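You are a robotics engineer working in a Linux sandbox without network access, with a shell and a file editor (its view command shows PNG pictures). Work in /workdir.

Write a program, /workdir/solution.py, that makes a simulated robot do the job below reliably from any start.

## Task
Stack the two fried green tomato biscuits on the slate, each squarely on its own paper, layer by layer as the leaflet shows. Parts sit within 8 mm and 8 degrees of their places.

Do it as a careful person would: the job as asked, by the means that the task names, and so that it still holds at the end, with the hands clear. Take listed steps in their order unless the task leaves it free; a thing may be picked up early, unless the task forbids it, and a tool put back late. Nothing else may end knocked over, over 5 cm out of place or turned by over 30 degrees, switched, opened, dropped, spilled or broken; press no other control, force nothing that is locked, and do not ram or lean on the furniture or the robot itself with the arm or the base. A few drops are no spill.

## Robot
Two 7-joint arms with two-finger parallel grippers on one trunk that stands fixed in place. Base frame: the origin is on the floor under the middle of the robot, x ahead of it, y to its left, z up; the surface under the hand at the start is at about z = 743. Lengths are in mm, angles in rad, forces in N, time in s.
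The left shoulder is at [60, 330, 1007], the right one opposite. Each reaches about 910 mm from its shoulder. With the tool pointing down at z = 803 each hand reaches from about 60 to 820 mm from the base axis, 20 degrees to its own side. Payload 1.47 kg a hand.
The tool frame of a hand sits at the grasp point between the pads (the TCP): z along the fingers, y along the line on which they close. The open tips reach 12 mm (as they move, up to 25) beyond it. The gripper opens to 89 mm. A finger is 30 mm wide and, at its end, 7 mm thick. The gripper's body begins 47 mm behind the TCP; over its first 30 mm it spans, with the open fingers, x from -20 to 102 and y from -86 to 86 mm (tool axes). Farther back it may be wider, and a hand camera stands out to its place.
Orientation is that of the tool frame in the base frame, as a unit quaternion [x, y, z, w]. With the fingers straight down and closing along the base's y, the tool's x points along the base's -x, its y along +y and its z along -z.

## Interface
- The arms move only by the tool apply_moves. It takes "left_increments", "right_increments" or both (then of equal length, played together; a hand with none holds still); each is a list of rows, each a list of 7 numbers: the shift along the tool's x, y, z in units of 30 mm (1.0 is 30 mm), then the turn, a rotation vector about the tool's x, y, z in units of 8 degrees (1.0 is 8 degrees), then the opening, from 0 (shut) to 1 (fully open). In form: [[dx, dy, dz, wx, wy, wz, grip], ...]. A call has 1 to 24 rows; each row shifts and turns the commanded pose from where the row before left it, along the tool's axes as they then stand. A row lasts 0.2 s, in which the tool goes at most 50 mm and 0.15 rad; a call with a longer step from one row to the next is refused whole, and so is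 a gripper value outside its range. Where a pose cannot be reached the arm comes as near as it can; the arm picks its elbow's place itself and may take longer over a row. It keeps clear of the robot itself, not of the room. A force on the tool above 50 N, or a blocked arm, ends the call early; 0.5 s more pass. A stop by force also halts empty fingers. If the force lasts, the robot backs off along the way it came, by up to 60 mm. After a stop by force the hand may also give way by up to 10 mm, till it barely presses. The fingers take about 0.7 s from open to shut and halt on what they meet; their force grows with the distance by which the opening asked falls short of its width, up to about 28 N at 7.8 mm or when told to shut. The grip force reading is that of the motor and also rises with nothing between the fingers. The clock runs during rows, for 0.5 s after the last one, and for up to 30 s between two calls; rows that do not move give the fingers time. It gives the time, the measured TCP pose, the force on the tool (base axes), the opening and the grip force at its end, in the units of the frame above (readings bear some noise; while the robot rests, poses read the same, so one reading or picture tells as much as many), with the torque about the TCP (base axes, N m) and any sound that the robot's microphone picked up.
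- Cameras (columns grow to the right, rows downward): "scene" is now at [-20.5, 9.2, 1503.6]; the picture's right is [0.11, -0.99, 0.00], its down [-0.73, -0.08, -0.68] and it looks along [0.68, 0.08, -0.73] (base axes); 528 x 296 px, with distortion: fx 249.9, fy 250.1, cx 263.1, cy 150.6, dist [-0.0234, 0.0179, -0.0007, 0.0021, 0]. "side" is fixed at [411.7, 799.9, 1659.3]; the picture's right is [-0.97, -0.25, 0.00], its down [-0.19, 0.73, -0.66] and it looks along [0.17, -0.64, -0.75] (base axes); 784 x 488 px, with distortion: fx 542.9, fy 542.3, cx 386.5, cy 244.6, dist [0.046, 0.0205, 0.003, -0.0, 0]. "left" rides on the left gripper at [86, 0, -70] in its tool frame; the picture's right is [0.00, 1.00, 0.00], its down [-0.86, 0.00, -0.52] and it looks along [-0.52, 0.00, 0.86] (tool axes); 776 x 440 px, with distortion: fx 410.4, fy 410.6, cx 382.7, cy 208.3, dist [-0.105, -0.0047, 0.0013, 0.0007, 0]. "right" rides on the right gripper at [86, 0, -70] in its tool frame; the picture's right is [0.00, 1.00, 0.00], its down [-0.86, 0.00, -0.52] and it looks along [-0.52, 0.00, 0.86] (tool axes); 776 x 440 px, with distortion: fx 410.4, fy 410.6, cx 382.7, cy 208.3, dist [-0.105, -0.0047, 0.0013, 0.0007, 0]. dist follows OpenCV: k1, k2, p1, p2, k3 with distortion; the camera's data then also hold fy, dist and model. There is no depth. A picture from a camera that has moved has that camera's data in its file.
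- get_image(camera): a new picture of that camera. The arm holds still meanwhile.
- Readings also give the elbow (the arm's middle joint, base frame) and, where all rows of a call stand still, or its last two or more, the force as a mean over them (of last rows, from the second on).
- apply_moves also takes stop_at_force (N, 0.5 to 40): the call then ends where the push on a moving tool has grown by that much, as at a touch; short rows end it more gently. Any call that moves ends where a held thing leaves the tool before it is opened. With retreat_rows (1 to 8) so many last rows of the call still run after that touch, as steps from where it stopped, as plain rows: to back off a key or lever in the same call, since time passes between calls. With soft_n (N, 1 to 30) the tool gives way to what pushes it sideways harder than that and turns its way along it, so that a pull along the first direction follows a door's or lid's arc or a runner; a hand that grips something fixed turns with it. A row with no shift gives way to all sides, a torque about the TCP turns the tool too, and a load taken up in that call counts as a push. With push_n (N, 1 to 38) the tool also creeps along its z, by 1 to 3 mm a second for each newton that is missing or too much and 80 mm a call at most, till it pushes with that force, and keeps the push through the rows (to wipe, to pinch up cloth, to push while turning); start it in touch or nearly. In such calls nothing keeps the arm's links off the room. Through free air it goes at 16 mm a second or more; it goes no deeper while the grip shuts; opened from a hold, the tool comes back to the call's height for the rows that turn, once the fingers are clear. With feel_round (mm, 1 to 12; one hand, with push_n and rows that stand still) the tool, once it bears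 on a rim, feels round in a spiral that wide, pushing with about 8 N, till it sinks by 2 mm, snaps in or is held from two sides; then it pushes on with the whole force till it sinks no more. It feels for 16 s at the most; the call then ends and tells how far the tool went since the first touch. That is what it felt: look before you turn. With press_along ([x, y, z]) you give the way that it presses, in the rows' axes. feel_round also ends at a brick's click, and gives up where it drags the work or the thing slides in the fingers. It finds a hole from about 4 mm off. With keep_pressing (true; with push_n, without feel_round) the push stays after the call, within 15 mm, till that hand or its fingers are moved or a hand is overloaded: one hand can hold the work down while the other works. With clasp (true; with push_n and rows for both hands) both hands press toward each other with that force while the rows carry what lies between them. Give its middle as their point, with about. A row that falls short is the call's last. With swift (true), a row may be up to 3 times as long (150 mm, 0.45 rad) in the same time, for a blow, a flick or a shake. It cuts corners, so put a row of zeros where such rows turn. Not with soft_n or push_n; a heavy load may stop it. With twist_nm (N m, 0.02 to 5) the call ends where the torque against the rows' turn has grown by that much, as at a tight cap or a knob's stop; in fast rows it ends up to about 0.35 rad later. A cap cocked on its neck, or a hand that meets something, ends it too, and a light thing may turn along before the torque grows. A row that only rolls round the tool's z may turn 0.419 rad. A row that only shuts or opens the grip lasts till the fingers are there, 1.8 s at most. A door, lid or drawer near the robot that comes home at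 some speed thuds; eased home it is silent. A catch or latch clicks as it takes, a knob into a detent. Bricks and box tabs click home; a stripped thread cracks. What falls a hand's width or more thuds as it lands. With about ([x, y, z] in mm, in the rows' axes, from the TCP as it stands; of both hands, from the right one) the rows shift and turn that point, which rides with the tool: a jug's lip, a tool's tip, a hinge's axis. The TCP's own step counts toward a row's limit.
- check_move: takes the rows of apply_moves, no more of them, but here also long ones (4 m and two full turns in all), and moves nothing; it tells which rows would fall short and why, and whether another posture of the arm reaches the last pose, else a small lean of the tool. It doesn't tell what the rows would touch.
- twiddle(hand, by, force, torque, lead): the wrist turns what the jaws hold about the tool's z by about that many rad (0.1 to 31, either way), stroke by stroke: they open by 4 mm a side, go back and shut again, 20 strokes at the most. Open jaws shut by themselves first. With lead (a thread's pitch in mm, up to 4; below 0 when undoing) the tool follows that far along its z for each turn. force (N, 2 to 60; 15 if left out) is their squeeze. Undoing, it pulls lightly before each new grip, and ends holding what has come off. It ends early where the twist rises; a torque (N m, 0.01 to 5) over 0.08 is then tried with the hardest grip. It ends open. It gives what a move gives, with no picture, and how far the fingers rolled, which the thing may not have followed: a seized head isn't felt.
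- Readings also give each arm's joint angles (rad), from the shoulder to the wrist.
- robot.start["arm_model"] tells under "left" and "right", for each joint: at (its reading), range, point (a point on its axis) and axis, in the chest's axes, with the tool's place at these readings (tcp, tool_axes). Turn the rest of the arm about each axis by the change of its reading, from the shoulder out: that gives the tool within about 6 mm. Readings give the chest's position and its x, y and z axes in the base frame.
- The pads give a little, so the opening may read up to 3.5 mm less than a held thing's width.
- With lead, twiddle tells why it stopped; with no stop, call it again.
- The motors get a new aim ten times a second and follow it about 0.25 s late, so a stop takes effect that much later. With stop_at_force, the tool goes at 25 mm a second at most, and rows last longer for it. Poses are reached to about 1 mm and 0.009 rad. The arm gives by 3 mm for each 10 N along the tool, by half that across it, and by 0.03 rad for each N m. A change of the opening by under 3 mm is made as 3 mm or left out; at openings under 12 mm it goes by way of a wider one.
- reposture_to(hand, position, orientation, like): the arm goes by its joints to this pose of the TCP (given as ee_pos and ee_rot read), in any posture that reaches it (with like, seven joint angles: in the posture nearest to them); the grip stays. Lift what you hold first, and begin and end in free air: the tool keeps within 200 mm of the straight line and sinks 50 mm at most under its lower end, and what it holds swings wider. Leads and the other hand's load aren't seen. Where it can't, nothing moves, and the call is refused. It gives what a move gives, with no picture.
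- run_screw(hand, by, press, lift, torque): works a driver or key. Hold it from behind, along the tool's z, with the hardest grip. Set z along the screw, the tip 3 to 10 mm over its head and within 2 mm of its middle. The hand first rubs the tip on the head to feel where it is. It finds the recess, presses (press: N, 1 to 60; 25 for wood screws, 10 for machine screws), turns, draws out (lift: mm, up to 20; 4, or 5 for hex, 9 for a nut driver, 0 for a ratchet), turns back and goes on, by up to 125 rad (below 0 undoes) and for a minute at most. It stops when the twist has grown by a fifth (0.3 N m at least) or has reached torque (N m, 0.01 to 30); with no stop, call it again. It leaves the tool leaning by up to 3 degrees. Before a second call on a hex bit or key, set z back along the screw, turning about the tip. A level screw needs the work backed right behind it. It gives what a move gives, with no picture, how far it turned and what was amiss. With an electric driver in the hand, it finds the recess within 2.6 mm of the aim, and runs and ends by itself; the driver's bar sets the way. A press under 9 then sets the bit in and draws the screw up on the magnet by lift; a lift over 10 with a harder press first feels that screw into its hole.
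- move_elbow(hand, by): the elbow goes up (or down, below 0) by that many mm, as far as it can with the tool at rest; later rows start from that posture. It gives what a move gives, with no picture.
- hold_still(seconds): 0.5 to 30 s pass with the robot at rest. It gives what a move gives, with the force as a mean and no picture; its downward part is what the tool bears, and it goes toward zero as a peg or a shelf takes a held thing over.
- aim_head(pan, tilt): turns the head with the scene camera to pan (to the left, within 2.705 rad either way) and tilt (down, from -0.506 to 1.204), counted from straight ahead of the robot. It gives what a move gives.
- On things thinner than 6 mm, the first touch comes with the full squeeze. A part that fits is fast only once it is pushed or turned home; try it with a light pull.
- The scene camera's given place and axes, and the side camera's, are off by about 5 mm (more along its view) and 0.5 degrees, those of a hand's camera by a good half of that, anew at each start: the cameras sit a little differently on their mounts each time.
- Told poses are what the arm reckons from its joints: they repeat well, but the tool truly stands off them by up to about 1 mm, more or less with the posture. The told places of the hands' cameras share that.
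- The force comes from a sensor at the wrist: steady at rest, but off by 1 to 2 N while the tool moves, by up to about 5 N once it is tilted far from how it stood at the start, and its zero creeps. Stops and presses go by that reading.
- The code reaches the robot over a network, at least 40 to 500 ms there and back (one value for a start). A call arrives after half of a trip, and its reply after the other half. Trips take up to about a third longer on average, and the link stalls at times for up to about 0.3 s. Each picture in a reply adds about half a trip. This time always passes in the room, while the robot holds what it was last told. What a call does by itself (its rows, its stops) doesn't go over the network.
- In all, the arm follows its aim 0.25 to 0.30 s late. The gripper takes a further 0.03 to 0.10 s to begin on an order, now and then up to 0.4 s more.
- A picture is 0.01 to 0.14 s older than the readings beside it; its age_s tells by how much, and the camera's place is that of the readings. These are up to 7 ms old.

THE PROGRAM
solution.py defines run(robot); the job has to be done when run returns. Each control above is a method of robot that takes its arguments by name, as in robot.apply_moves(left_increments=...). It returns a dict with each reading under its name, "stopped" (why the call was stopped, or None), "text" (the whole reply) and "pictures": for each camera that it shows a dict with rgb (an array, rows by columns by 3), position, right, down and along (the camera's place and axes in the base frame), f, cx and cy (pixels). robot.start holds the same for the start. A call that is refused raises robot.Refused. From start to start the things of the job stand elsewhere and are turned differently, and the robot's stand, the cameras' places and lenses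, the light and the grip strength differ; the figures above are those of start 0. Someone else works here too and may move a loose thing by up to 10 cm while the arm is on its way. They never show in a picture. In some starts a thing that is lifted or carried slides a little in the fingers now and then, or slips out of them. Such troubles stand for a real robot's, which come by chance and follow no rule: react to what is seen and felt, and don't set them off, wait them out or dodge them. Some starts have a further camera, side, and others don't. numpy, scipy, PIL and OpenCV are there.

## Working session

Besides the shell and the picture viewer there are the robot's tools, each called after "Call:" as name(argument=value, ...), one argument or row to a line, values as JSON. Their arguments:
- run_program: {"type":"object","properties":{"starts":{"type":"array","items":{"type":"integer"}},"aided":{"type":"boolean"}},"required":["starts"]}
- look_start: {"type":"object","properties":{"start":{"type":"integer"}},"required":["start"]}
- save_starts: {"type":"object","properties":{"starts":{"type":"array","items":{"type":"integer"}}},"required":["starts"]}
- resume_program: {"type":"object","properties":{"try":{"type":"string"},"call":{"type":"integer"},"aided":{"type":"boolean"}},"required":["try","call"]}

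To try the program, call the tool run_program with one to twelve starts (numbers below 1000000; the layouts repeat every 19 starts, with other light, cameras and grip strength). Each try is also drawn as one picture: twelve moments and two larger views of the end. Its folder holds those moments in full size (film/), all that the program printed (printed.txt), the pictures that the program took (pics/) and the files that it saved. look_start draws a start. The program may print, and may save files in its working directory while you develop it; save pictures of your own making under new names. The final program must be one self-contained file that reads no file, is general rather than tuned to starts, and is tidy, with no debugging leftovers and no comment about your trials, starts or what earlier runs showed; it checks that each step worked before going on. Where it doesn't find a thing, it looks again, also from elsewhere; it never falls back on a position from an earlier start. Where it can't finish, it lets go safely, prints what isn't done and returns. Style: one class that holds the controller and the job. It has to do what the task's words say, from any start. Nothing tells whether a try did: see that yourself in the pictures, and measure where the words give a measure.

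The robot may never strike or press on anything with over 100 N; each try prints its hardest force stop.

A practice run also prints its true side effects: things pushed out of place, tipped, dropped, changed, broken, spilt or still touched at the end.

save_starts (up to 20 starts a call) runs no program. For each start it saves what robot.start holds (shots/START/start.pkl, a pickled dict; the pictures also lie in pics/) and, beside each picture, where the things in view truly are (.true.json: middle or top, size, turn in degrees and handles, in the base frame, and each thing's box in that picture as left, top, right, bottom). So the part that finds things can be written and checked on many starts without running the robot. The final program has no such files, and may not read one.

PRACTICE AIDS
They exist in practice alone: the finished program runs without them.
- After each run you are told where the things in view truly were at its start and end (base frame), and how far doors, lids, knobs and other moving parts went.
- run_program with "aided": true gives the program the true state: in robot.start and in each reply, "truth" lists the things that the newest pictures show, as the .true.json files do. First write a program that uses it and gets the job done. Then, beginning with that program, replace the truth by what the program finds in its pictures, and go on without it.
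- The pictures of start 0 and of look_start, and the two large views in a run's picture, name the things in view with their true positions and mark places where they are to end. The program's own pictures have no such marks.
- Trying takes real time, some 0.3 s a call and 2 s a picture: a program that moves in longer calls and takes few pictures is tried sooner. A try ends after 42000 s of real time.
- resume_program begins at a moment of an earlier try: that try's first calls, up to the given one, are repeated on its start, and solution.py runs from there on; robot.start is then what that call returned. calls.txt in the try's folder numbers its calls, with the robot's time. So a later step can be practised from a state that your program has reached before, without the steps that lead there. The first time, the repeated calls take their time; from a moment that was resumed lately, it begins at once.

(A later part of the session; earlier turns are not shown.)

```bash
cd /workdir && cat dev/main.py
```

```text
"""Stacks two fried green tomato biscuits on the slate, layer by layer as the leaflet shows.

The tool leans forward so that the hand's camera looks straight down. Everything is found in the
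pictures of the two hand cameras. Lengths are in mm and angles in rad, in the base frame.
"""
from itertools import product
from types import SimpleNamespace as Record

import cv2
import numpy as np
from scipy import ndimage
from scipy.spatial.transform import Rotation

# The leaflet's layers in their order, each with the colour of the paper that it goes on.
LEAFLET = [("bottom", "red"), ("bottom", "blue"),
           ("green tomato", "blue"), ("sausage", "red"),
           ("ripe tomato", "blue"), ("green tomato", "red"),
           ("egg", "blue"), ("cheese", "red"),
           ("top", "red"), ("top", "blue")]

# squeeze: how far the fingers close on the part, which gives 1 to 3 N.
# felt: the grip force that shows a hold. The ripe tomato is too soft to show any.
# outline: the radius of its visible edge (for the egg, the yolk's) and how far under its top
# that edge begins and ends.
PARTS = {
    "bottom": Record(width=54, height=14, squeeze=0.6, felt=0.5, outline=(26.9, 2.2, 12.9)),
    "top": Record(width=54, height=20, squeeze=0.6, felt=0.5, outline=(26.4, 5.1, 18.6)),
    "cheese": Record(width=50, height=11, squeeze=0.6, felt=0.5, outline=(24.5, 2.0, 8.0)),
    "egg": Record(width=54, height=12, squeeze=1.6, felt=0.7, outline=(11.7, 0.0, 0.0)),
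    "sausage": Record(width=52, height=13, squeeze=1.6, felt=0.7, outline=(25.4, 3.3, 9.0)),
    "green tomato": Record(width=57, height=14, squeeze=1.6, felt=0.7, outline=(27.9, 3.2, 10.6)),
    "ripe tomato": Record(width=55, height=11, squeeze=0.7, felt=0.0, outline=(27.2, 2.3, 8.2)),
}
SLATE = Record(half=(120, 65), corner=0, height=11, paper_half=41.1, papers={"red": -58, "blue": 58})
PAN = Record(half=(140, 100), corner=16, height=13, floor=4, rim=4)

SIDE = {"left": 1, "right": -1}
SHOULDER = {"left": np.array([60, 330, 1007]), "right": np.array([60, -330, 1007])}
REACH = 840  # level distance from a shoulder up to which a leaning tool gets down to the table
CAMERA_AXES = np.array([[0, 1, 0], [-0.8557, 0, -0.5174], [-0.5174, 0, 0.8557]])  # in tool axes
CAMERA_AHEAD = 43  # of the TCP, at the usual lean
FINGER_CORNERS = np.array([[14.0, 0, 11.5], [-12.5, 0, 10.6]])  # of an open tip, in tool axes
LEAN = np.radians(30)
OPEN = 89.0
FLOOR_GAP = 2.2  # between the shut fingertips and what the part lies on
TOUCH = 3.0  # N
TOLERANCE = 5.0  # a layer farther than this from its paper's middle is laid again
VIEWPOINTS = np.array([[0, 0, 0], [-40, 60, 20], [-40, -60, 20]])  # for a first look and further ones
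UP = np.array([0.0, 0.0, 1.0])


def direction(angle):
    """The level unit vector for each angle."""
    return np.stack([np.cos(angle), np.sin(angle), np.zeros_like(angle)], -1)


def circle(count):
    return direction(np.linspace(0, 2 * np.pi, count, endpoint=False))


def turned(points, yaw):
    return points @ np.array([direction(yaw), direction(yaw + np.pi / 2), UP])


def apart(a, b):
    """The level distance between points."""
    return np.linalg.norm((a - b)[..., :2], axis=-1)


def at_height(point, z):
    return np.array([point[0], point[1], z])


def attitude(heading, lean=LEAN):
    """The tool's orientation with its fingers leaning toward the heading."""
    return Rotation.from_euler("xyz", [np.pi, -lean, heading])


def fingertip(gap):
    """How far the tips reach beyond the TCP: they swing forward as they close."""
    return np.sqrt(55.0 ** 2 - (gap / 2 - 9) ** 2) - 28.75


def finger_depth(gap, lean):
    """How far the fingers' lowest corner lies under the TCP."""
    return fingertip(gap) * np.cos(lean) + 15 * np.sin(lean)


def saturation(rgb):
    return 1 - rgb.min(-1) / np.maximum(rgb.max(-1), 1)


def opponent(rgb):
    """Log brightness and two colour differences, whose steps don't depend on the light."""
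    r, g, b = np.moveaxis(np.log(rgb + 25), -1, 0)
    return np.stack([(r + g + b) / 3, 2 * (r - g), 0.75 * (r + g - 2 * b)], -1)


def slope(profiles):
    return 5 * ndimage.gaussian_filter1d(profiles, 2.0, axis=1, order=1, mode="nearest")


class BiscuitStacker:
    def __init__(self, robot):
        self.robot = robot
        self.reading = robot.start
        self.hand = "left"
        self.gap = OPEN
        self.view = None
        self.cameras = {}
        self.height_error = dict.fromkeys(SIDE, 0.0)
        self.extra_squeeze = dict.fromkeys(PARTS, 0.0)
        self.failed_grips = []
        self.surveys = 0
        self.table = 743.0  # a first guess; the slate's picture gives the real height
        self.slate = None
        self.pans = []
        self.loose = []
        self.held = None
        self.stacks = {paper: [] for paper in SLATE.papers}
        self.stack_tops = {}

    # ---- The job

    def run(self):
        try:
            self.get_ready()
            self.build()
            print("Both biscuits are stacked.")
        except (RuntimeError, self.robot.Refused) as reason:
            missing = [f"{kind} on the {paper} paper" for kind, paper in self.layers_to_lay()]
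            print(f"Stopped: {reason}. Not done: {', '.join(missing) or 'the last check'}.")
        try:
            if self.held:
                self.set_aside(self.position())
            self.park()
        except (RuntimeError, self.robot.Refused) as reason:
            print(f"The {self.hand} hand is not parked: {reason}.")

    def get_ready(self):
        for self.hand in SIDE:
            self.unfold()
        for self.hand in SIDE:
            self.calibrate_camera()
        self.survey(lambda: self.slate)

    def build(self):
        for _ in range(4 * len(LEAFLET)):
            layers = self.layers_to_lay()
            if layers:
                self.lay(*layers[0])
            elif all(self.check_stack(paper) for paper in self.stacks):
                return
        raise RuntimeError("too many tries failed")

    def layers_to_lay(self):
        return [(kind, paper) for kind, paper in LEAFLET if kind not in self.stacks[paper]]

    def lay(self, kind, paper):
        """One try at laying a layer. The stack's record keeps it only if it is seen to sit well."""
        if not self.pick_up(self.find(kind, paper), paper):
            return
        for _ in range(3):
            if not (self.held and self.approach_stack(paper)):
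                break
            if self.stacks[paper] and not self.looks_square(paper):
                break
            if self.put_down(lambda: self.place_on(paper) if self.view.shows_slate else None):
                self.stacks[paper].append(kind)
        if self.held:
            self.set_aside(self.place_on(paper))
        self.check_stack(paper)

    def find(self, kind, paper):
        """A loose part of this kind, just seen from above by the hand that is to take it."""
        def candidates():
            return [part for part in self.loose if part.kind == kind]

        for _ in range(8):
            self.survey(candidates)
            wanted = min(candidates(), key=lambda p: apart(p.top, self.slate.top) - 5 * p.top[2])
            self.use(min(SIDE, key=lambda hand: (not self.reaches(hand, wanted.top),
                                                 not self.reaches(hand, self.place_on(paper)),
                                                 apart(SHOULDER[hand], wanted.top))))
            for aside in VIEWPOINTS:
                self.look_at(wanted.top + aside)
                part = self.see_again(wanted, within=25)
                if part:
                    return part
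                if any(part.view is self.view for part in candidates()):
                    break
            self.loose = [part for part in self.loose if part is not wanted]
        raise RuntimeError(f"no {kind} was found")

    def check_stack(self, paper):
        """Looks whether the top layer sits well. If not, it counts as a loose part again."""
        if not self.stacks[paper]:
            return False
        for aside in VIEWPOINTS:
            self.look_at(self.place_on(paper) + aside)
            self.survey(lambda: self.view.shows_slate)
            if self.looks_square(paper):
                return True
        self.stacks[paper].pop()
        self.look_at(self.place_on(paper))
        return False

    def looks_square(self, paper):
        top = self.stack_tops.get(paper)
        return top is not None and apart(top, self.place_on(paper)) < TOLERANCE

    def place_on(self, paper):
        """Where the middle of the next layer's underside belongs."""
        height = sum(PARTS[kind].height for kind in self.stacks[paper])
        return self.slate.top + SLATE.papers[paper] * direction(self.slate.yaw) + height * UP

    # ---- Picking and placing

    def pick_up(self, part, paper):
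        shape = PARTS[part.kind]
        grip = self.plan_grip(part, self.place_on(paper))
        turn = attitude(grip.heading, grip.lean)
        hover = part.top + grip.offset + (12 + finger_depth(grip.opening, grip.lean)) * UP
        self.move(hover + 30 * UP, turn, gap=grip.opening)
        self.move(hover, step=15)
        self.observe()
        part = self.see_again(part, within=6)
        if part is None:
            return False
        if not self.lower_around(part, grip):
            self.failed_grips.append((part.top, grip.heading))
            return False
        self.squeeze(part.kind)
        self.loose = [other for other in self.loose if other is not part]
        top = at_height(part.top, self.foot_of(part) + shape.height + self.height_error[self.hand])
        self.held = Record(kind=part.kind, lean=grip.lean,
                           top=turn.inv().apply(top - self.position()))
        if self.lift():
            return True
        self.extra_squeeze[part.kind] = min(self.extra_squeeze[part.kind] + 0.3, 0.9)
        return False

    def lower_around(self, part, grip):
        """Brings the open fingers down beside the part, feeling for its floor if there is room."""
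        turn = attitude(grip.heading, grip.lean)
        foot = self.foot_of(part)
        base = at_height(part.top + grip.offset, foot)
        self.move(at_height(base, self.position()[2]), turn)
        lift = max(grip.lowest - foot, 0) + FLOOR_GAP
        target = base + (lift + finger_depth(PARTS[part.kind].width, grip.lean)) * UP
        if not self.move(target + self.height_error[self.hand] * UP, turn, step=4, touch=True):
            return False
        if grip.can_feel:
            floor = base + finger_depth(grip.opening, grip.lean) * UP
            if not self.move(floor - 6 * UP, turn, step=0.8, touch=True):
                self.height_error[self.hand] = np.clip(self.position()[2] - floor[2], -4, 4)
        return self.settle(target + self.height_error[self.hand] * UP, turn)

    def squeeze(self, kind):
        """Closes just far enough to hold, each time from a little way off, since the fingers
        make no steps of under 3 mm."""
        shape = PARTS[kind]
        for tighter in (0.0, 0.4, 0.8):
            gap = shape.width - shape.squeeze - self.extra_squeeze[kind] - tighter
            if abs(gap + 3.9 - self.gap) > 3.3:
                self.move(gap=gap + 3.9)
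            self.move(gap=gap, wait=1)
            if not shape.felt or np.mean([self.grip_force() for _ in range(3)]) > shape.felt:
                return

    def approach_stack(self, paper):
        """Carries the part to where the camera sees the stack past it. If the slate is not where
        it was, the hand rises until it shows."""
        higher = 0
        for _ in range(7):
            place = self.place_on(paper)
            if higher > 180 or not self.reaches(self.hand, place):
                break
            heading = self.heading_to(place)
            foot = at_height(place - 66 * direction(heading), self.carry_height() + higher)
            if not self.carry(foot, attitude(heading, self.held.lean)):
                break
            if self.view.shows_slate and apart(place, self.place_on(paper)) < 10:
                return True
            higher = 0 if self.view.shows_slate else higher + 60
        return False

    def put_down(self, locate):
        """Lays the held part on locate(), which gives None if the last picture doesn't show it."""
        place = locate()
        turn = attitude(self.heading_to(place), self.held.lean)
        if not self.carry(at_height(place, self.carry_height()), turn):
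            return False
        for _ in range(3):
            if not self.carry(place + 10 * UP, turn, step=10):
                return False
            place = locate()
            if place is None or apart(place, self.held_foot()) > 15:
                self.lift()
                return False
            if apart(place, self.held_foot()) < 2.5:
                break
        self.move(self.position() + place + 0.3 * UP - self.held_foot(), turn, step=2, touch=True)
        self.let_go()
        return True

    def set_aside(self, near):
        """Lays the held part on a free, flat spot in reach."""
        spots = [self.slate.top + [x, y, 0]
                 for x, y in product(range(-180, 61, 20), range(-300, 301, 20))]
        patch = np.concatenate([radius * circle(24) for radius in (15, 35, 55)])
        for spot in sorted(spots, key=lambda spot: apart(spot, near)):
            ground = self.relief(spot + patch, margin=5)
            spot[2] = ground.max()
            if (np.ptp(ground) < 1 and spot[2] < self.table + PAN.floor + 1
                    and 480 < apart(spot, SHOULDER[self.hand]) < REACH - 60):
                if self.lift() and self.put_down(lambda: spot):
                    self.look_at(spot)
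                if not self.held:
                    return
        raise RuntimeError("there is no free spot to lay a part on")

    def lift(self):
        return self.carry(at_height(self.held_foot(), self.carry_height()), self.turn(), step=10)

    def carry(self, foot, turn, step=20):
        """Moves the held part's underside to foot and looks whether it is still in the fingers."""
        for _ in range(4):
            offset = turn.apply(self.held.top) - PARTS[self.held.kind].height * UP
            arrived = self.move(foot - offset + self.height_error[self.hand] * UP, turn, step=step)
            self.observe()
            if not self.view.shows_held:
                self.let_go()
                self.look_at(at_height(self.position(), self.table + 40))
                return False
            if arrived:
                break
        return True

    def let_go(self):
        self.move(gap=PARTS[self.held.kind].width + 14)
        self.held = None
        self.move(self.position() + 40 * UP, step=15)

    def held_foot(self):
        below = PARTS[self.held.kind].height + self.height_error[self.hand]
        return self.position() + self.turn().apply(self.held.top) - below * UP

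    def carry_height(self):
< truncated lines 351-612 >
...iles(rim + side * aside, normals, reach)[1])
                             for side in (-1, 1))
            across = np.linalg.norm(slope((before + opponent(rgb) + after) / 3), axis=-1)
            along = np.linalg.norm(ndimage.gaussian_filter1d(after - before, 2.0, axis=1), axis=-1)
            strength = across * (along < 0.6 * across) / 0.03
            change, found, visible = self.snap(offsets, strength, seen, jacobian)
            sight = middle + [*change[:2], 0] - self.view.eye
            middle = self.view.eye + sight * radius / (radius + change[2])
        return middle + upper * UP, found.sum() / max(visible.sum(), 30), visible.mean()

    # ---- Finding the slate and the pans in a picture

    def search_boards(self, model, needed):
        """The slates or pans in the picture, found by a template in all turns, the best first."""
        z, step = self.table + model.height, 4.0
        if self.view.eye[2] - z < 200:
            return []
        grid, rgb, seen = self.plan_view(z, self.view.eye[2] - z, step)
        body = saturation(rgb) < 0.3
        if model is SLATE:
            body &= rgb.max(-1) < 0.7 * np.median(rgb.max(-1)[seen])
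        tint = 1.0 * (rgb[..., 2] > 1.25 * rgb[..., 0]) - (rgb[..., 0] > 1.5 * rgb[..., 1])
        maps = [(layer * seen).astype(np.float32) for layer in (2.0 * body - 1, tint * ~body)]
        x, y = np.meshgrid(*[np.arange(-48, 49) * step] * 2)
        yaws = np.radians(np.arange(0, 360 if model is SLATE else 180, 3.0))
        scores = []
        for yaw in yaws:
            u, v = x * np.cos(yaw) + y * np.sin(yaw), y * np.cos(yaw) - x * np.sin(yaw)
            outside = np.maximum(abs(u) - model.half[0], abs(v) - model.half[1])
            templates = [np.clip(-outside / step, -1, 1) * (abs(outside) < 16)]
            if model is SLATE:
                papers = np.maximum(abs(abs(u) - SLATE.papers["blue"]), abs(v)) < SLATE.paper_half
                templates.append(0.25 * np.sign(u) * papers)
            scores.append(sum(cv2.filter2D(layer, -1, template, borderType=cv2.BORDER_CONSTANT)
                              for layer, template in zip(maps, templates))
                          / abs(templates[0]).sum())
        best, best_yaw = np.max(scores, 0), yaws[np.argmax(scores, 0)]
        peaks = np.argwhere((best > needed) & (best == ndimage.maximum_filter(best, 61)))
        boards = [self.fit_board(model, grid[row, column], best_yaw[row, column])
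                  for row, column in sorted(peaks, key=lambda peak: -best[tuple(peak)])]
        return [board for board in boards if board]

    def fit_board(self, model, top, yaw):
        """The slate or pan near this pose, fitted to its edges, or None if they aren't there."""
        if model is SLATE:
            points, normals = self.rectangle(model.half, 5)
            depth = np.full(len(points), model.height - 1)
            square, outward = self.rectangle([model.paper_half] * 2, 3)
            for along in model.papers.values():
                points, normals = np.r_[points, square + [along, 0, 0]], np.r_[normals, -outward]
                depth = np.r_[depth, np.zeros(len(square))]
        else:
            (points, normals), depth = self.rectangle(model.half, 20), 0
        for reach in (9, 5, 3):
            arms, facing = turned(points, yaw), turned(normals, yaw)
            edge = self.silhouette(top + arms, facing, depth)
            offsets, rgb, seen = self.profiles(edge, facing, reach)
            sight = edge - self.view.eye
            jacobian = np.c_[facing[:, :2], -(sight * facing).sum(1) / sight[:, 2],
                             np.cross(arms, facing)[:, 2] / 100]
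            light = rgb.max(-1) + 10
            rise = light / light.mean(1, keepdims=True) if model is SLATE else 2 * saturation(rgb)
            change, found, visible = self.snap(offsets, slope(rise) / 0.15, seen, jacobian)
            top, yaw = top + change[:3], yaw + change[3] / 100
        ends = normals[:, 0] != 0
        if all(found[edges].sum() > 0.75 * max(visible[edges].sum(), 20) for edges in (ends, ~ends)):
            return Record(top=top, yaw=yaw)
        return None

    @staticmethod
    def rectangle(half, corner):
        """Points along a rectangle's sides, short of its corners, and their outward normals."""
        points, normals = [], []
        for axis, side in product((0, 1), (-1, 1)):
            extent = half[1 - axis] - corner
            for along in np.arange(-extent, extent + 0.1, 4):
                normals.append(side * np.eye(3)[axis])
                points.append(normals[-1] * half[axis] + along * np.eye(3)[1 - axis])
        return np.array(points), np.array(normals)

    @staticmethod
    def snap(offsets, strength, seen, jacobian):
        """Moves a model onto the nearest edges (strength over 1) in its profiles. Gives the change
        of its parameters, and which of its points lie on an edge and which are visible."""
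        seen = ndimage.minimum_filter1d(seen, 5, axis=1)
        peaks = seen & (strength > 1) & (strength == ndimage.maximum_filter1d(strength, 3, axis=1))
        merit = peaks * np.sqrt(np.clip(strength, 0, 9))
        change = np.zeros(jacobian.shape[1])
        for width in (4.0, 3.0, 2.0, 1.5, 1.0, 1.0):
            miss = offsets - (jacobian @ change)[:, None]
            weight = merit * np.exp(-0.5 * (miss / width) ** 2)
            weighted = jacobian.T * weight.max(1)
            change = np.linalg.solve(weighted @ jacobian + 0.3 * np.eye(len(change)),
                                     weighted @ offsets[weight.argmax(1)])
        visible = seen[np.arange(len(seen)), abs(miss).argmin(1)]
        found = visible & (peaks & (abs(miss) < 1.2)).any(1)
        return np.clip(change, offsets[0], offsets[-1]), found, visible

    # ---- The hand's camera

    def calibrate_camera(self):
        """Finds the camera's place on its mount from the fingers, and its colour cast."""
        pictures, told = [], []
        for x, y in ((520, 350), (640, 250), (500, 230), (480, 400)):
            self.move([x, SIDE[self.hand] * y, 1000], attitude(0), wait=1)
            pictures.append(self.photograph())
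            told.append(self.turn().inv().apply(pictures[-1]["position"] - self.position()))
        # The fingers are what is dark in every picture.
        light = np.max([cv2.GaussianBlur(p["rgb"], (3, 3), 0).max(2) for p in pictures], 0)
        dark = ndimage.binary_opening(light < (np.percentile(light, 5) + np.median(light)) / 2)
        labels = ndimage.label(dark)[0]
        focal, middle, dist = self.lens(pictures[0])
        fingers = []
        for label in np.argsort(-np.bincount(labels.ravel())[1:])[:2] + 1:
            rays = (np.argwhere(labels == label)[:, None, ::-1] - middle) / focal
            fingers.append(cv2.undistortPoints(rays, np.eye(3), dist)[:, 0])
        left, right = sorted(fingers, key=lambda rays: rays[:, 0].mean())
        inner = np.array([left[:, 0].max(), right[:, 0].min()])
        upper = (left[:, 1].min() + right[:, 1].min()) / 2
        front, back = FINGER_CORNERS @ CAMERA_AXES.T
        depth = self.reading[f"{self.hand}_finger_gap"] / np.ptp(inner)
        along = back[2] - depth
        mount = np.array([-inner.mean() * depth, front[1] - upper * (front[2] - along), along])
        shift = mount @ CAMERA_AXES - np.mean(told, 0)
        pixels = np.concatenate([p["rgb"][::4, ::4].reshape(-1, 3) for p in pictures]).astype(float)
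        grey = pixels[(saturation(pixels) < 0.22) & (abs(pixels.max(1) - 160) < 85)]
        self.cameras[self.hand] = Record(shift=shift * (np.linalg.norm(shift) < 20),
                                         gain=np.median(grey[:, 1:2] / grey, 0))

    def photograph(self):
        return self.robot.get_image(camera=self.hand)["pictures"][self.hand]

    @staticmethod
    def lens(picture):
        return (np.array([picture["f"], picture.get("fy", picture["f"])]),
                np.array([picture["cx"], picture["cy"]]) - 0.5,
                np.array(picture.get("dist", np.zeros(5)), float))

    def take_view(self):
        """A new picture, with its corrected camera and a mask of what the fingers leave clear."""
        picture = self.photograph()
        camera, rgb = self.cameras[self.hand], picture["rgb"]
        self.view = Record(
            rgb=np.where(rgb < 250, np.minimum(rgb * camera.gain, 255), rgb).astype(np.float32),
            clear=np.ones(rgb.shape[:2], np.uint8), lens=self.lens(picture),
            eye=picture["position"] + self.turn().apply(camera.shift),
            axes=np.array([picture[axis] for axis in ("right", "down", "along")]))
        for side, (thick, near, far) in product((-1, 1), ((9, 1, 40), (22, 38, 62))):
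            box = [(x, side * (self.gap / 2 + y), fingertip(self.gap) - back)
                   for x, y, back in product((-15, 15), (0, thick), (near, far))]
            self.hide(self.position() + self.turn().apply(box))

    def hide(self, points):
        hull = cv2.convexHull(self.project(points).round().astype(np.int32))
        cv2.fillConvexPoly(self.view.clear, hull, 0)

    def hide_disc(self, top, depth):
        rim = top + 29 * circle(20)
        self.hide(np.r_[rim, rim - depth * UP])

    def project(self, points):
        focal, middle, (k1, k2, p1, p2, k3) = self.view.lens
        local = (points - self.view.eye) @ self.view.axes.T
        x, y = np.moveaxis(local[..., :2] / np.maximum(local[..., 2:], 1), -1, 0)
        r2 = np.minimum(x * x + y * y, 2.0)
        gain = 1 + r2 * (k1 + r2 * (k2 + r2 * k3))
        bent = np.stack([x * gain + 2 * p1 * x * y + p2 * (r2 + 2 * x * x),
                         y * gain + 2 * p2 * x * y + p1 * (r2 + 2 * y * y)], -1)
        return (bent * focal + middle).astype(np.float32)

    def sample(self, points):
        """The picture's colours at a grid of points, and whether each point is in clear view."""
        pixels = self.project(points)
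        return (cv2.remap(self.view.rgb, pixels, None, cv2.INTER_LINEAR, None, cv2.BORDER_REPLICATE),
                cv2.remap(self.view.clear, pixels, None, cv2.INTER_NEAREST) > 0)

    def plan_view(self, z, half, step):
        x, y = np.meshgrid(*[np.arange(-half, half, step)] * 2)
        grid = at_height(self.view.eye, z) + np.stack([x, y, 0 * x], -1)
        return (grid, *self.sample(grid))

    def profiles(self, points, normals, reach):
        """Samples across an outline, half a pixel apart."""
        step = max(self.view.eye[2] - points[:, 2].mean(), 80) / self.view.lens[0][0] / 2
        offsets = np.arange(-reach, reach, step)
        return (offsets, *self.sample(points[:, None] + normals[:, None] * offsets[:, None]))

    def silhouette(self, points, normals, depth):
        """Where a wall faces the camera, the outline is its lower edge instead of its upper."""
        facing = ((self.view.eye - points) * normals).sum(-1) > 0
        return points - np.outer(facing * depth, UP)

    def on_sight_line(self, point, z):
        eye = self.view.eye
        return eye + (point - eye) * (z - eye[2]) / (point[2] - eye[2])

    # ---- Moving

    def position(self):
        return np.array(self.reading[f"{self.hand}_ee_pos"], float)

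    def turn(self):
        return Rotation.from_quat(self.reading[f"{self.hand}_ee_rot"])

    def grip_force(self):
        self.reading = self.robot.hold_still(seconds=0.5)
        return self.reading[f"{self.hand}_gripper_force"]

    def heading_to(self, spot):
        x, y, _ = spot - SHOULDER[self.hand]
        return np.arctan2(y, x)

    @staticmethod
    def reaches(hand, spot):
        return apart(spot, SHOULDER[hand]) < REACH

    def unfold(self):
        """Turns the wrist round, so that the camera is on the far side of the fingers."""
        for x, y, z in ((520, 350, 1000), (560, 450, 1030), (480, 250, 1000)):
            try:
                self.reading = self.robot.reposture_to(
                    hand=self.hand, position=[x, SIDE[self.hand] * y, z],
                    orientation=attitude(0).as_quat().tolist(), like=[0, -0.4, 0, 2.5, 0, 0.5, 0])
            except self.robot.Refused:
                continue
            if not self.reading["stopped"]:
                return
        raise RuntimeError(f"the {self.hand} arm can't take its working posture")

    def use(self, hand):
        if hand != self.hand:
            self.park()
            self.hand = hand

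    def park(self):
        self.travel(np.array([480, SIDE[self.hand] * 400, 1000]), attitude(0))

    def travel(self, position, turn):
        """Moves the empty hand, rising clear of the stacks first."""
        if self.position()[2] < self.table + 130:
            self.move(at_height(self.position(), self.table + 140))
        self.move(position, turn, gap=OPEN)

    def settle(self, position, turn):
        """Moves to a pose close by and corrects what is left of the error, above all in height."""
        for _ in range(3):
            if abs(position[2] - self.position()[2]) < 0.7 and apart(position, self.position()) < 2:
                break
            if not self.move(position, turn, step=3, touch=position[2] < self.position()[2]):
                return False
        return True

    def move(self, position=None, turn=None, gap=None, step=45, wait=0, touch=False):
        """Moves in a straight line, up to a touch if asked, and tells whether it got there."""
        start, start_turn = self.position(), self.turn()
        shift = np.zeros(3) if position is None else position - start
        twist = np.zeros(3) if turn is None else (start_turn.inv() * turn).as_rotvec()
        self.gap = self.gap if gap is None else gap
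        count = int(max(np.linalg.norm(shift) / step, np.linalg.norm(twist) / 0.13)) + 1
        shares = np.minimum(np.arange(1, count + wait + 1) / count, 1)
        rows = self.rows([(start + share * shift, start_turn * Rotation.from_rotvec(share * twist))
                          for share in shares])
        options = {"stop_at_force": TOUCH} if touch else {}
        for first in range(0, len(rows), 24):
            options[f"{self.hand}_increments"] = rows[first:first + 24]
            self.reading = self.robot.apply_moves(**options)
            if self.reading["stopped"]:
                return False
        return np.linalg.norm(start + shift - self.position()) < 4

    def can_pass(self, poses):
        reply = self.robot.check_move(**{f"{self.hand}_increments": self.rows(poses)})
        return "fall short" not in reply["text"]

    def rows(self, poses):
        """The increments that lead from the present pose through these poses."""
        starts = [(self.position(), self.turn())] + poses
        return [np.r_[turn.inv().apply(goal - start) / 30,
                      (turn.inv() * goal_turn).as_rotvec(degrees=True) / 8,
                      self.gap / OPEN].tolist()
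                for (start, turn), (goal, goal_turn) in zip(starts, poses)]


def run(robot):
    BiscuitStacker(robot).run()
```

```bash
cd /workdir && cat dev/hook.py && cat dev/ed.py && cat dev/rep.py && cat dev/data.py && cat mont.py && ls runs
```

```text
# ======== development logging only
import json as _json, time as _time, traceback as _tb
_f=open('out.txt','w')
def _log(*a): print(*a,file=_f,flush=True)
np.set_printoptions(precision=1,suppress=True,linewidth=200)
_N={'biscuit bottom':'bottom','biscuit top':'top','egg round':'egg','sausage patty':'sausage','fried green tomato':'green tomato','ripe tomato round':'ripe tomato','pimento cheese round':'cheese'}
class _Robot:
    def __init__(s,r): s.r=r; s.start=r.start; s.Refused=r.Refused; s.n=0; s.truth=r.start.get('truth'); s.last=r.start; s.log=[]
    def __getattr__(s,name):
        def call(**k):
            o=getattr(s.r,name)(**k); s.n+=1; s.truth=o.get('truth') or s.truth
            if name=='get_image':
                s.log.append((s.n,k['camera'],s.truth,{a:(v.tolist() if hasattr(v,'tolist') else v) for a,v in s.last.items() if '_ee_' in a or 'gap' in a}))
            elif name=='check_move':
                if 'fall short' in o['text']: _log('   check',s.n,o['text'][:150])
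            else:
                s.last=o; h=s.job.hand
                _log('     .',s.n,name[:5],h[0],o['time_s'],np.array(o[h+'_ee_pos']),'F',np.array(o[h+'_wrist_force']),'g',round(s.job.gap,1),o[h+'_finger_gap'],o[h+'_gripper_force'],(o['stopped'] or '')[:90],[o[a] for a in o if 'sound' in a] or '')
            return o
        return call
def _fmt(x):
    if isinstance(x,Record): return '{'+' '.join(f'{k}={_fmt(v)}' for k,v in vars(x).items() if k!='view')+'}'
    if isinstance(x,float): return f'{x:.2f}'
    if isinstance(x,Rotation) or callable(x): return ''
    return str(x)
class _Job(BiscuitStacker):
    def observe(s):
        super().observe(); T=s.robot.truth or []
        def err(kind,p):
            c=[np.array([*t['centre'][:2],t['foot_top_z'][1]]) for t in T if _N.get(t['name'],t['name'])==kind or kind in t['name'][-5:]]
            return p-min(c,key=lambda q:np.linalg.norm(p-q)) if c else p
        new=[p for p in s.loose if p.view is s.view]
        _log('  obs',s.robot.n,'slate',err('slate',s.slate.top) if s.view.shows_slate else None,'pans',[err('pan',p.top) for p in s.pans],'held',s.held and (s.view.shows_held,err(s.held.kind,s.held_foot()+PARTS[s.held.kind].height*UP)),'tops',{k:(v-s.place_on(k))[:2] for k,v in s.stack_tops.items()},'new',[(p.kind,err(p.kind,p.top)) for p in new],'n',len(s.loose))
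        if T:
            for p in new:
                if np.hypot(*err(p.kind,p.top)[:2])>14: _log('!! false part',s.robot.n,p.kind,p.top)
            for p in s.pans:
                e=err('pan',p.top)
                if 10<np.hypot(*e[:2])<300: _log('!! pan off',s.robot.n,e)
for _m in 'lay find pick_up plan_grip lower_around squeeze approach_stack put_down set_aside check_stack carry calibrate_camera'.split():
    def _w(name):
        def f(s,*a,**k):
            if name in('lay','set_aside'): _log('##' if name=='lay' else '!!',name,s.robot.n,*map(_fmt,a))
            o=getattr(BiscuitStacker,name)(s,*a,**k)
            extra={'lower_around':lambda:s.height_error[s.hand],'calibrate_camera':lambda:Record(s=s.cameras[s.hand].shift,g=100*s.cameras[s.hand].gain),'squeeze':lambda:(round(PARTS[a[0]].width-s.gap,1),s.reading[s.hand+'_gripper_force'])}.get(name,lambda:'')()
            if name!='lay' and not(name=='carry' and o): _log('!!' if o is not None and not o else ' ',name,s.robot.n,*map(_fmt,a),'->',_fmt(o),_fmt(extra))
            return o
        return f
    setattr(_Job,_m,_w(_m))
def run(robot):
    r=_Robot(robot); j=r.job=_Job(r); t=_time.process_time()
    try: j.run()
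    except Exception: _log(_tb.format_exc()); print(_tb.format_exc()[-600:])
    _json.dump(r.log,open('log.json','w'))
    _log('END',r.n,'calls',len(r.log),'pics',r.last['time_s'],'s cpu',round(_time.process_time()-t),'table',j.table,'surveys',j.surveys)
import re
P='/workdir/dev/main.py'
def sub(a,b):
    s=open(P).read(); assert s.count(a)==1,(s.count(a),a); open(P,'w').write(s.replace(a,b))
def method(name,new):
    s=open(P).read()
    m=re.search(r'^    def %s\(.*?(?=^\n    (def |@|# ----)|^\n\ndef )'%name,s,re.S|re.M); assert m,name
    open(P,'w').write(s[:m.start()]+(new.strip('\n')+'\n'+s[m.end():] if new else s[m.end()+1:]))
import sys,glob,re
for d in sorted(glob.glob('/workdir/runs/%s_*'%sys.argv[1])):
    L=open(d+'/out.txt').read().replace('array','').splitlines()
    sq=[re.search(r'\((.*)\)',l).group(1).replace(', ','/') for l in L if l.startswith('  squeeze')]
    he=[l.split()[-1] for l in L if l.startswith('  lower_around')]
    print(d[14:],L[-1][4:50],'surveys',L[-1].split()[-1],'checks',sum(l.startswith('   check') for l in L),'| sq',*sq,'| dz',min(map(float,he),default=0),max(map(float,he),default=0))
    for i,l in enumerate(L):
        if l.startswith('!!') or 'left the tool' in l or ('[' in l[-60:] and l.startswith('     .') and l.rstrip().endswith("']")) or 'Error' in l or 'blocked' in l: print('    ',l.strip()[:190])
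import json,glob,os,numpy as np
from PIL import Image
def load(run):
    L=json.load(open(run+'/log.json'))
    fs=[f for f in sorted(glob.glob(run+'/pics/*.png')) if not os.path.basename(f).startswith('000')]
    assert len(fs)==len(L),(run,len(fs),len(L))
    out=[]
    for f,l in zip(fs,L):
        p=json.load(open(f[:-4]+'.json')); p['rgb']=np.array(Image.open(f).convert('RGB'))
        out.append(dict(file=f,pic=p,cam=l[1],truth=l[2],state=l[3],tag=l[4] if len(l)>4 else None))
    return out
OLD=sorted(glob.glob('/workdir/runs/008_*')+glob.glob('/workdir/runs/010_*'))
NAMES={'biscuit bottom':'bottom','biscuit top':'top','egg round':'egg','sausage patty':'sausage','fried green tomato':'green','ripe tomato round':'ripe','pimento cheese round':'cheese'}
import sys
from PIL import Image
c=int(sys.argv[1]); sc=float(sys.argv[2]); fs=sys.argv[3:]
ims=[Image.open(f).convert('RGB') for f in fs]
ims=[i.resize((int(i.width*sc),int(i.height*sc)),Image.LANCZOS) for i in ims]
w=max(i.width for i in ims);h=max(i.height for i in ims)
M=Image.new('RGB',(w*c,h*((len(ims)+c-1)//c)))
for k,i in enumerate(ims): M.paste(i,(k%c*w,k//c*h))
M.save('v.png')
002_start0
003_start0
004_start0
005_start0
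006_start5
007_start5
008_start1
008_start12
008_start22
009_start0
009_start1
009_start5
009_start7
010_start100
010_start101
010_start104
010_start109
010_start110
010_start112
010_start95
010_start99
011_start112
012_start112
012_start12
013_start112
014_start112
014_start5
015_start1
016_start11
016_start12
016_start13
016_start15
016_start16
016_start3
```

```bash
cd /workdir && sed -n 348,625p dev/main.py
```

```text
    def carry_height(self):
        return max([self.table + 24] + [top[2] for top, _ in self.discs()]) + 12

    # ---- Planning a grip

    def plan_grip(self, part, place):
        """The heading, lean and opening that get the fingers deepest, clear of all else."""
        shape, foot = PARTS[part.kind], self.foot_of(part)
        ring = circle(24)
        tilt = self.relief(part.top + (shape.width / 2 - 4) * ring, without=part) @ ring / len(ring)
        failed = [heading for spot, heading in self.failed_grips if apart(spot, part.top) < 10]
        margin = 0.5 + min(len(failed), 2)
        grips = []
        for swing, lean, room in product(np.radians(np.arange(-96, 97, 6)),
                                         np.radians([30, 38, 46, 20]), (14, 9, 6)):
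            heading = self.heading_to(part.top) + swing
            ahead = fingertip(shape.width) * np.sin(lean) - 15 * np.cos(lean)
            grip = Record(heading=heading, lean=lean, opening=shape.width + room,
                          offset=-(ahead + 6 * (np.pi / 4 - lean)) * direction(heading))
            grip.lowest, roomy, free = (max(self.lowest_grip(part, grip, margin + more), foot)
                                        for more in (0, 3, 8))
            grip.can_feel = free < foot + 0.1 and foot < self.table + PAN.floor + 0.1
            grip.cost = (1.5 * (grip.lowest - foot) + 0.5 * (roomy - foot) + 0.1 * (free - foot)
                         + abs(swing) + swing ** 2 + 8 * abs(lean - LEAN) + (14 - room) / 4
                         + abs(np.cross(tilt, direction(heading))[2])
                         + 4 * sum(abs(tried - heading) < 0.3 for tried in failed))
            grips.append(grip)
        for grip in sorted(grips, key=lambda grip: grip.cost)[:150]:
            depth = finger_depth(shape.width, grip.lean)
            poses = [(at_height(part.top + grip.offset, foot + depth + up),
                      attitude(grip.heading, grip.lean)) for up in (60, -4, 80)]
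            if self.reaches(self.hand, place):
                poses.append((place + depth * UP, attitude(self.heading_to(place), grip.lean)))
            if self.can_pass(poses):
                return grip
        raise RuntimeError(f"the {part.kind} is out of reach")

    def lowest_grip(self, part, grip, margin):
        """The height down to which the fingers' lowest corner can go in this grip."""
        width = PARTS[part.kind].width
        points = [(x, y, -47) for x in (-20, 20, 60, 102) for y in range(-80, 81, 20)]
        for gap, side in product((grip.opening, width), (-1, 1)):
            outline = ([(x, y, 0) for x in range(-15, 16, 5) for y in (0, 7)]
                       + [(-15, y, back) for y in (0, 8) for back in (3, 6, 10, 15, 25)]
                       + [(x, 22, 38) for x in (-15, 15)])
            points += [(x, side * (gap / 2 + y), fingertip(gap) - back) for x, y, back in outline]
        points = attitude(grip.heading, grip.lean).apply(points)
        ground = self.relief(part.top + grip.offset + points, margin, without=part)
        return (ground - points[:, 2]).max() - finger_depth(width, grip.lean)

    def foot_of(self, part):
        """The height of a part's underside: as seen, but within the range of what is known to lie
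        under it, unless it clearly lies higher."""
        shape = PARTS[part.kind]
        seen = part.top[2] - shape.height
        under = self.relief(part.top + (shape.width / 2 - 4) * circle(24), without=part)
        if seen - under.max() > 0.045 * (part.view.eye[2] - part.top[2]):
            return seen
        return np.clip(seen, under.min(), under.max())

    def relief(self, points, margin=0.0, without=None):
        """The height of what is known to stand at each point, or within the margin of it."""
        def inside(board, model, border):
            beyond = abs(turned(points - board.top, -board.yaw)[:, :2]) - model.half + model.corner
            return np.linalg.norm(np.maximum(beyond, 0), axis=1) <= model.corner + border

        levels = [SLATE.height * inside(self.slate, SLATE, margin)]
        for pan in self.pans:
            levels.append(np.where(inside(pan, PAN, -PAN.rim - margin), PAN.floor,
                                   PAN.height * inside(pan, PAN, margin)))
        for top, radius in self.discs(without):
            levels.append((top[2] - self.table) * (apart(points, top) < radius + margin))
        return self.table + np.max(levels, 0)

    def discs(self, without=None):
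        """The top and radius of each loose part and each stack."""
        return ([(part.top, PARTS[part.kind].width / 2) for part in self.loose
                 if without is None or not self.same_part(part, without)]
                + [(top, 29) for top in self.stack_places()])

    def stack_places(self):
        return [self.place_on(paper) for paper, layers in self.stacks.items() if layers]

    # ---- Looking

    def survey(self, found):
        """Looks over the table, each round from somewhat other places, until found() is true."""
        for _ in range(4):
            if found():
                return
            shift = min(self.surveys, 1) * 55 * direction(2.4 * self.surveys)
            self.surveys += 1
            for hand in sorted(SIDE, key=lambda hand: hand != self.hand):
                self.use(hand)
                for x, y in ((610, 60), (660, 300), (500, 380), (490, 100)):
                    self.travel(shift + [x, SIDE[hand] * y, 1010], attitude(0))
                    self.observe()
                    if found():
                        return
        raise RuntimeError("something that is needed can't be seen on the table")

    def look_at(self, spot):
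        heading = self.heading_to(spot)
        distance = min(apart(spot, SHOULDER[self.hand]) - CAMERA_AHEAD, REACH - 50)
        position = SHOULDER[self.hand] + distance * direction(heading)
        self.travel(at_height(position, max(spot[2], self.table + 15) + 140), attitude(heading))
        self.observe()

    def observe(self):
        """Takes a picture and brings all that it shows up to date."""
        self.take_view()
        self.view.shows_held = self.held is not None and self.track_held()
        parts = self.detect_parts()
        for top in [part.top for part in parts] + self.stack_places():
            self.hide_disc(top, top[2] - self.table - PAN.floor)
        self.view.shows_slate = self.update_slate()
        self.update_pans()
        self.loose = [old for old in self.loose if not self.in_plain_sight(old.top)
                      and not any(self.same_part(old, new) for new in parts)]
        self.stack_tops = {}
        for part in parts:
            paper = self.stack_with(part)
            if paper:
                self.stack_tops[paper] = self.on_sight_line(part.top, self.place_on(paper)[2])
            else:
                self.loose.append(part)

    @staticmethod
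    def same_part(a, b):
        return apart(a.top, b.top) < 30 and (a.kind == b.kind or abs(a.top[2] - b.top[2]) < 7)

    def stack_with(self, part):
        """The paper of the stack whose top layer this part is, if any."""
        for paper, layers in self.stacks.items():
            if layers and layers[-1] == part.kind:
                place = self.place_on(paper)
                if (apart(self.on_sight_line(part.top, place[2]), place) < 20
                        and part.top[2] < place[2] + 9):
                    return paper
        return None

    def see_again(self, wanted, within):
        """This loose part as the last picture shows it, or None if it isn't there."""
        for part in self.loose:
            if (part.kind == wanted.kind and part.view is self.view
                    and apart(part.top, wanted.top) < within):
                return part
        return None

    def track_held(self):
        """Finds the held part between the fingers and notes how it sits there now."""
        expected = self.position() + self.turn().apply(self.held.top)
        for guess in [expected] + [expected + shift for shift in 7 * circle(6)]:
            top, support, _ = self.fit_disc(self.held.kind, guess)
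            if support > 0.75 and abs(top[2] - expected[2]) < 9 and apart(top, expected) < 16:
                if abs(top[2] - expected[2]) < 4:
                    top = self.on_sight_line(top, expected[2])
                self.held.top = self.turn().inv().apply(top - self.position())
                self.hide_disc(top, PARTS[self.held.kind].height)
                return True
        return False

    def update_slate(self):
        slate = self.slate and self.fit_board(SLATE, self.slate.top, self.slate.yaw)
        slate = slate or next(iter(self.search_boards(SLATE, 0.6)), None)
        if slate is None:
            return False
        if self.slate is None:
            self.table = slate.top[2] - SLATE.height
        slate.top[2] = self.table + SLATE.height
        self.slate = slate
        return True

    def update_pans(self):
        self.pans = [self.fit_board(PAN, pan.top, pan.yaw) or pan for pan in self.pans]
        for pan in self.search_boards(PAN, 0.45):
            self.pans = [old for old in self.pans if apart(old.top, pan.top) > 190] + [pan]

    def in_plain_sight(self, top):
        steep = apart(top, self.view.eye) < 0.6 * (self.view.eye[2] - top[2])
        return steep and self.sample((top + 30 * circle(16))[None])[1].all()

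    # ---- Finding the parts in a picture

    def detect_parts(self):
        parts = []
        for middle, radius in self.find_circles():
            kind = self.classify(middle, radius)
            if kind is None:
                continue
            size, under, _ = PARTS[kind].outline
            guess = self.view.eye + (middle - self.view.eye) * size / radius + under * UP
            top, support, share = self.fit_disc(kind, guess)
            foot = top[2] - PARTS[kind].height - self.table
            if (support > 0.7 and share > 0.7 and -0.08 * (self.view.eye[2] - top[2]) < foot < 90
                    and all(apart(top, other.top) > 20 for other in parts)):
                top = self.on_sight_line(top, top[2] - min(foot, 0))
                parts.append(Record(kind=kind, top=top, view=self.view))
        return parts

    def find_circles(self):
        """Middles and radii of round edges in a plan view, the clearest first."""
        z = self.table + 16
        distance = self.view.eye[2] - z
        zoom = distance / max(distance - 70, 115)
        step = 1.25
        grid, rgb, seen = self.plan_view(z, 0.85 * distance + 30, step)
        colour = cv2.GaussianBlur(opponent(rgb), (0, 0), 0.8)
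        gx, gy = (cv2.Scharr(colour, -1, dx, 1 - dx) / 32 for dx in (1, 0))
        weight = ndimage.minimum_filter(seen, 3) / ((gx * gx + gy * gy).sum(-1) + 0.015 ** 2)
        cos2, sin2 = (gx * gx - gy * gy).sum(-1) * weight, (2 * gx * gy).sum(-1) * weight
        circles = []
        for smallest, largest, needed in ((11, 13, 0.86), (23, 30, 0.55)):  # yolks, whole parts
            radii = np.arange(smallest, largest * zoom + step, step)
            span = int(radii[-1] / step) + 3
            x, y = np.meshgrid(*[np.arange(-span, span + 1) * step] * 2)
            scores = []
            for radius in radii:
                ring = np.exp(-0.5 * (np.hypot(x, y) - radius) ** 2)
                ring = ring / ring.sum() * np.exp(2j * np.arctan2(y, x))
                scores.append(cv2.filter2D(cos2, -1, ring.real) + cv2.filter2D(sin2, -1, ring.imag))
            best = np.max(scores, 0)
            peaks = ((best > needed) & (best == ndimage.maximum_filter(best, 25))
                     & (apart(grid, self.view.eye) < 0.85 * distance))
            circles += zip(best[peaks], grid[peaks], radii[np.argmax(scores, 0)[peaks]])
        return [entry[1:] for entry in sorted(circles, key=lambda entry: -entry[0])]

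    def classify(self, middle, radius):
        """The kind of part that fills this circle, by its colours, or None."""
        is_yolk = self.view.eye[2] - (self.view.eye[2] - middle[2]) * 22 / radius < self.table
        radii = np.linspace(0.1, 0.85, 16) * radius * (2.2 if is_yolk else 1)
        rgb, seen = self.sample(middle + radii[:, None, None] * circle(90))
        if seen.mean() < 0.95:
            return None
        hues, colourful, values = np.moveaxis(cv2.cvtColor(rgb / 255, cv2.COLOR_RGB2HSV), -1, 0)
        hues = (hues + 120) % 360 - 120
        hue, colour, value = (np.median(layer[9:]) for layer in (hues, colourful, values))
        if np.median(colourful[:4]) > colour + 0.25:
            return "egg" if is_yolk and 25 < np.median(hues[:4]) < 70 else None
        if is_yolk:
            return None
        if colour < 0.32 and value > 0.35 and (28 < hue < 90 or value > 0.97):
            return "bottom" if hue > 28 else None
        if colour < 0.15 or not -10 < hue < 70:
            return None
        if hue < 26:
            return "ripe tomato" if hue < 10 * (colour + value) + 1.5 else "sausage"
        if np.percentile(hues[9:], 96) > hue + 14:
            return "green tomato"
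        flecks = -np.percentile((hues - ndimage.median_filter(hues, (5, 7)))[4:], 1.5)
        return "cheese" if flecks > (2 if radius < 26 else 4) else "top"

    def fit_disc(self, kind, top):
        """Fits a part's outline near top. Gives the fitted top, the share of the visible outline
        that lies on an edge, and the share of the outline that is visible."""
        radius, upper, lower = PARTS[kind].outline
        middle, normals = top - upper * UP, circle(90)
        jacobian = np.c_[normals[:, :2], np.ones(len(normals))]
        for reach in (6, 4):
            rim = self.silhouette(middle + radius * normals, normals, lower - upper)
            offsets, rgb, seen = self.profiles(rim, normals, reach)
            aside = 2.5 * (offsets[1] - offsets[0]) * np.cross(UP, normals)
            before, after = (opponent(self.profiles(rim + side * aside, normals, reach)[1])
                             for side in (-1, 1))
            across = np.linalg.norm(slope((before + opponent(rgb) + after) / 3), axis=-1)
            along = np.linalg.norm(ndimage.gaussian_filter1d(after - before, 2.0, axis=1), axis=-1)
            strength = across * (along < 0.6 * across) / 0.03
            change, found, visible = self.snap(offsets, strength, seen, jacobian)
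            sight = middle + [*change[:2], 0] - self.view.eye
            middle = self.view.eye + sight * radius / (radius + change[2])
        return middle + upper * UP, found.sum() / max(visible.sum(), 30), visible.mean()

    # ---- Finding the slate and the pans in a picture

    def search_boards(self, model, needed):
        """The slates or pans in the picture, found by a template in all turns, the best first."""
        z, step = self.table + model.height, 4.0
```

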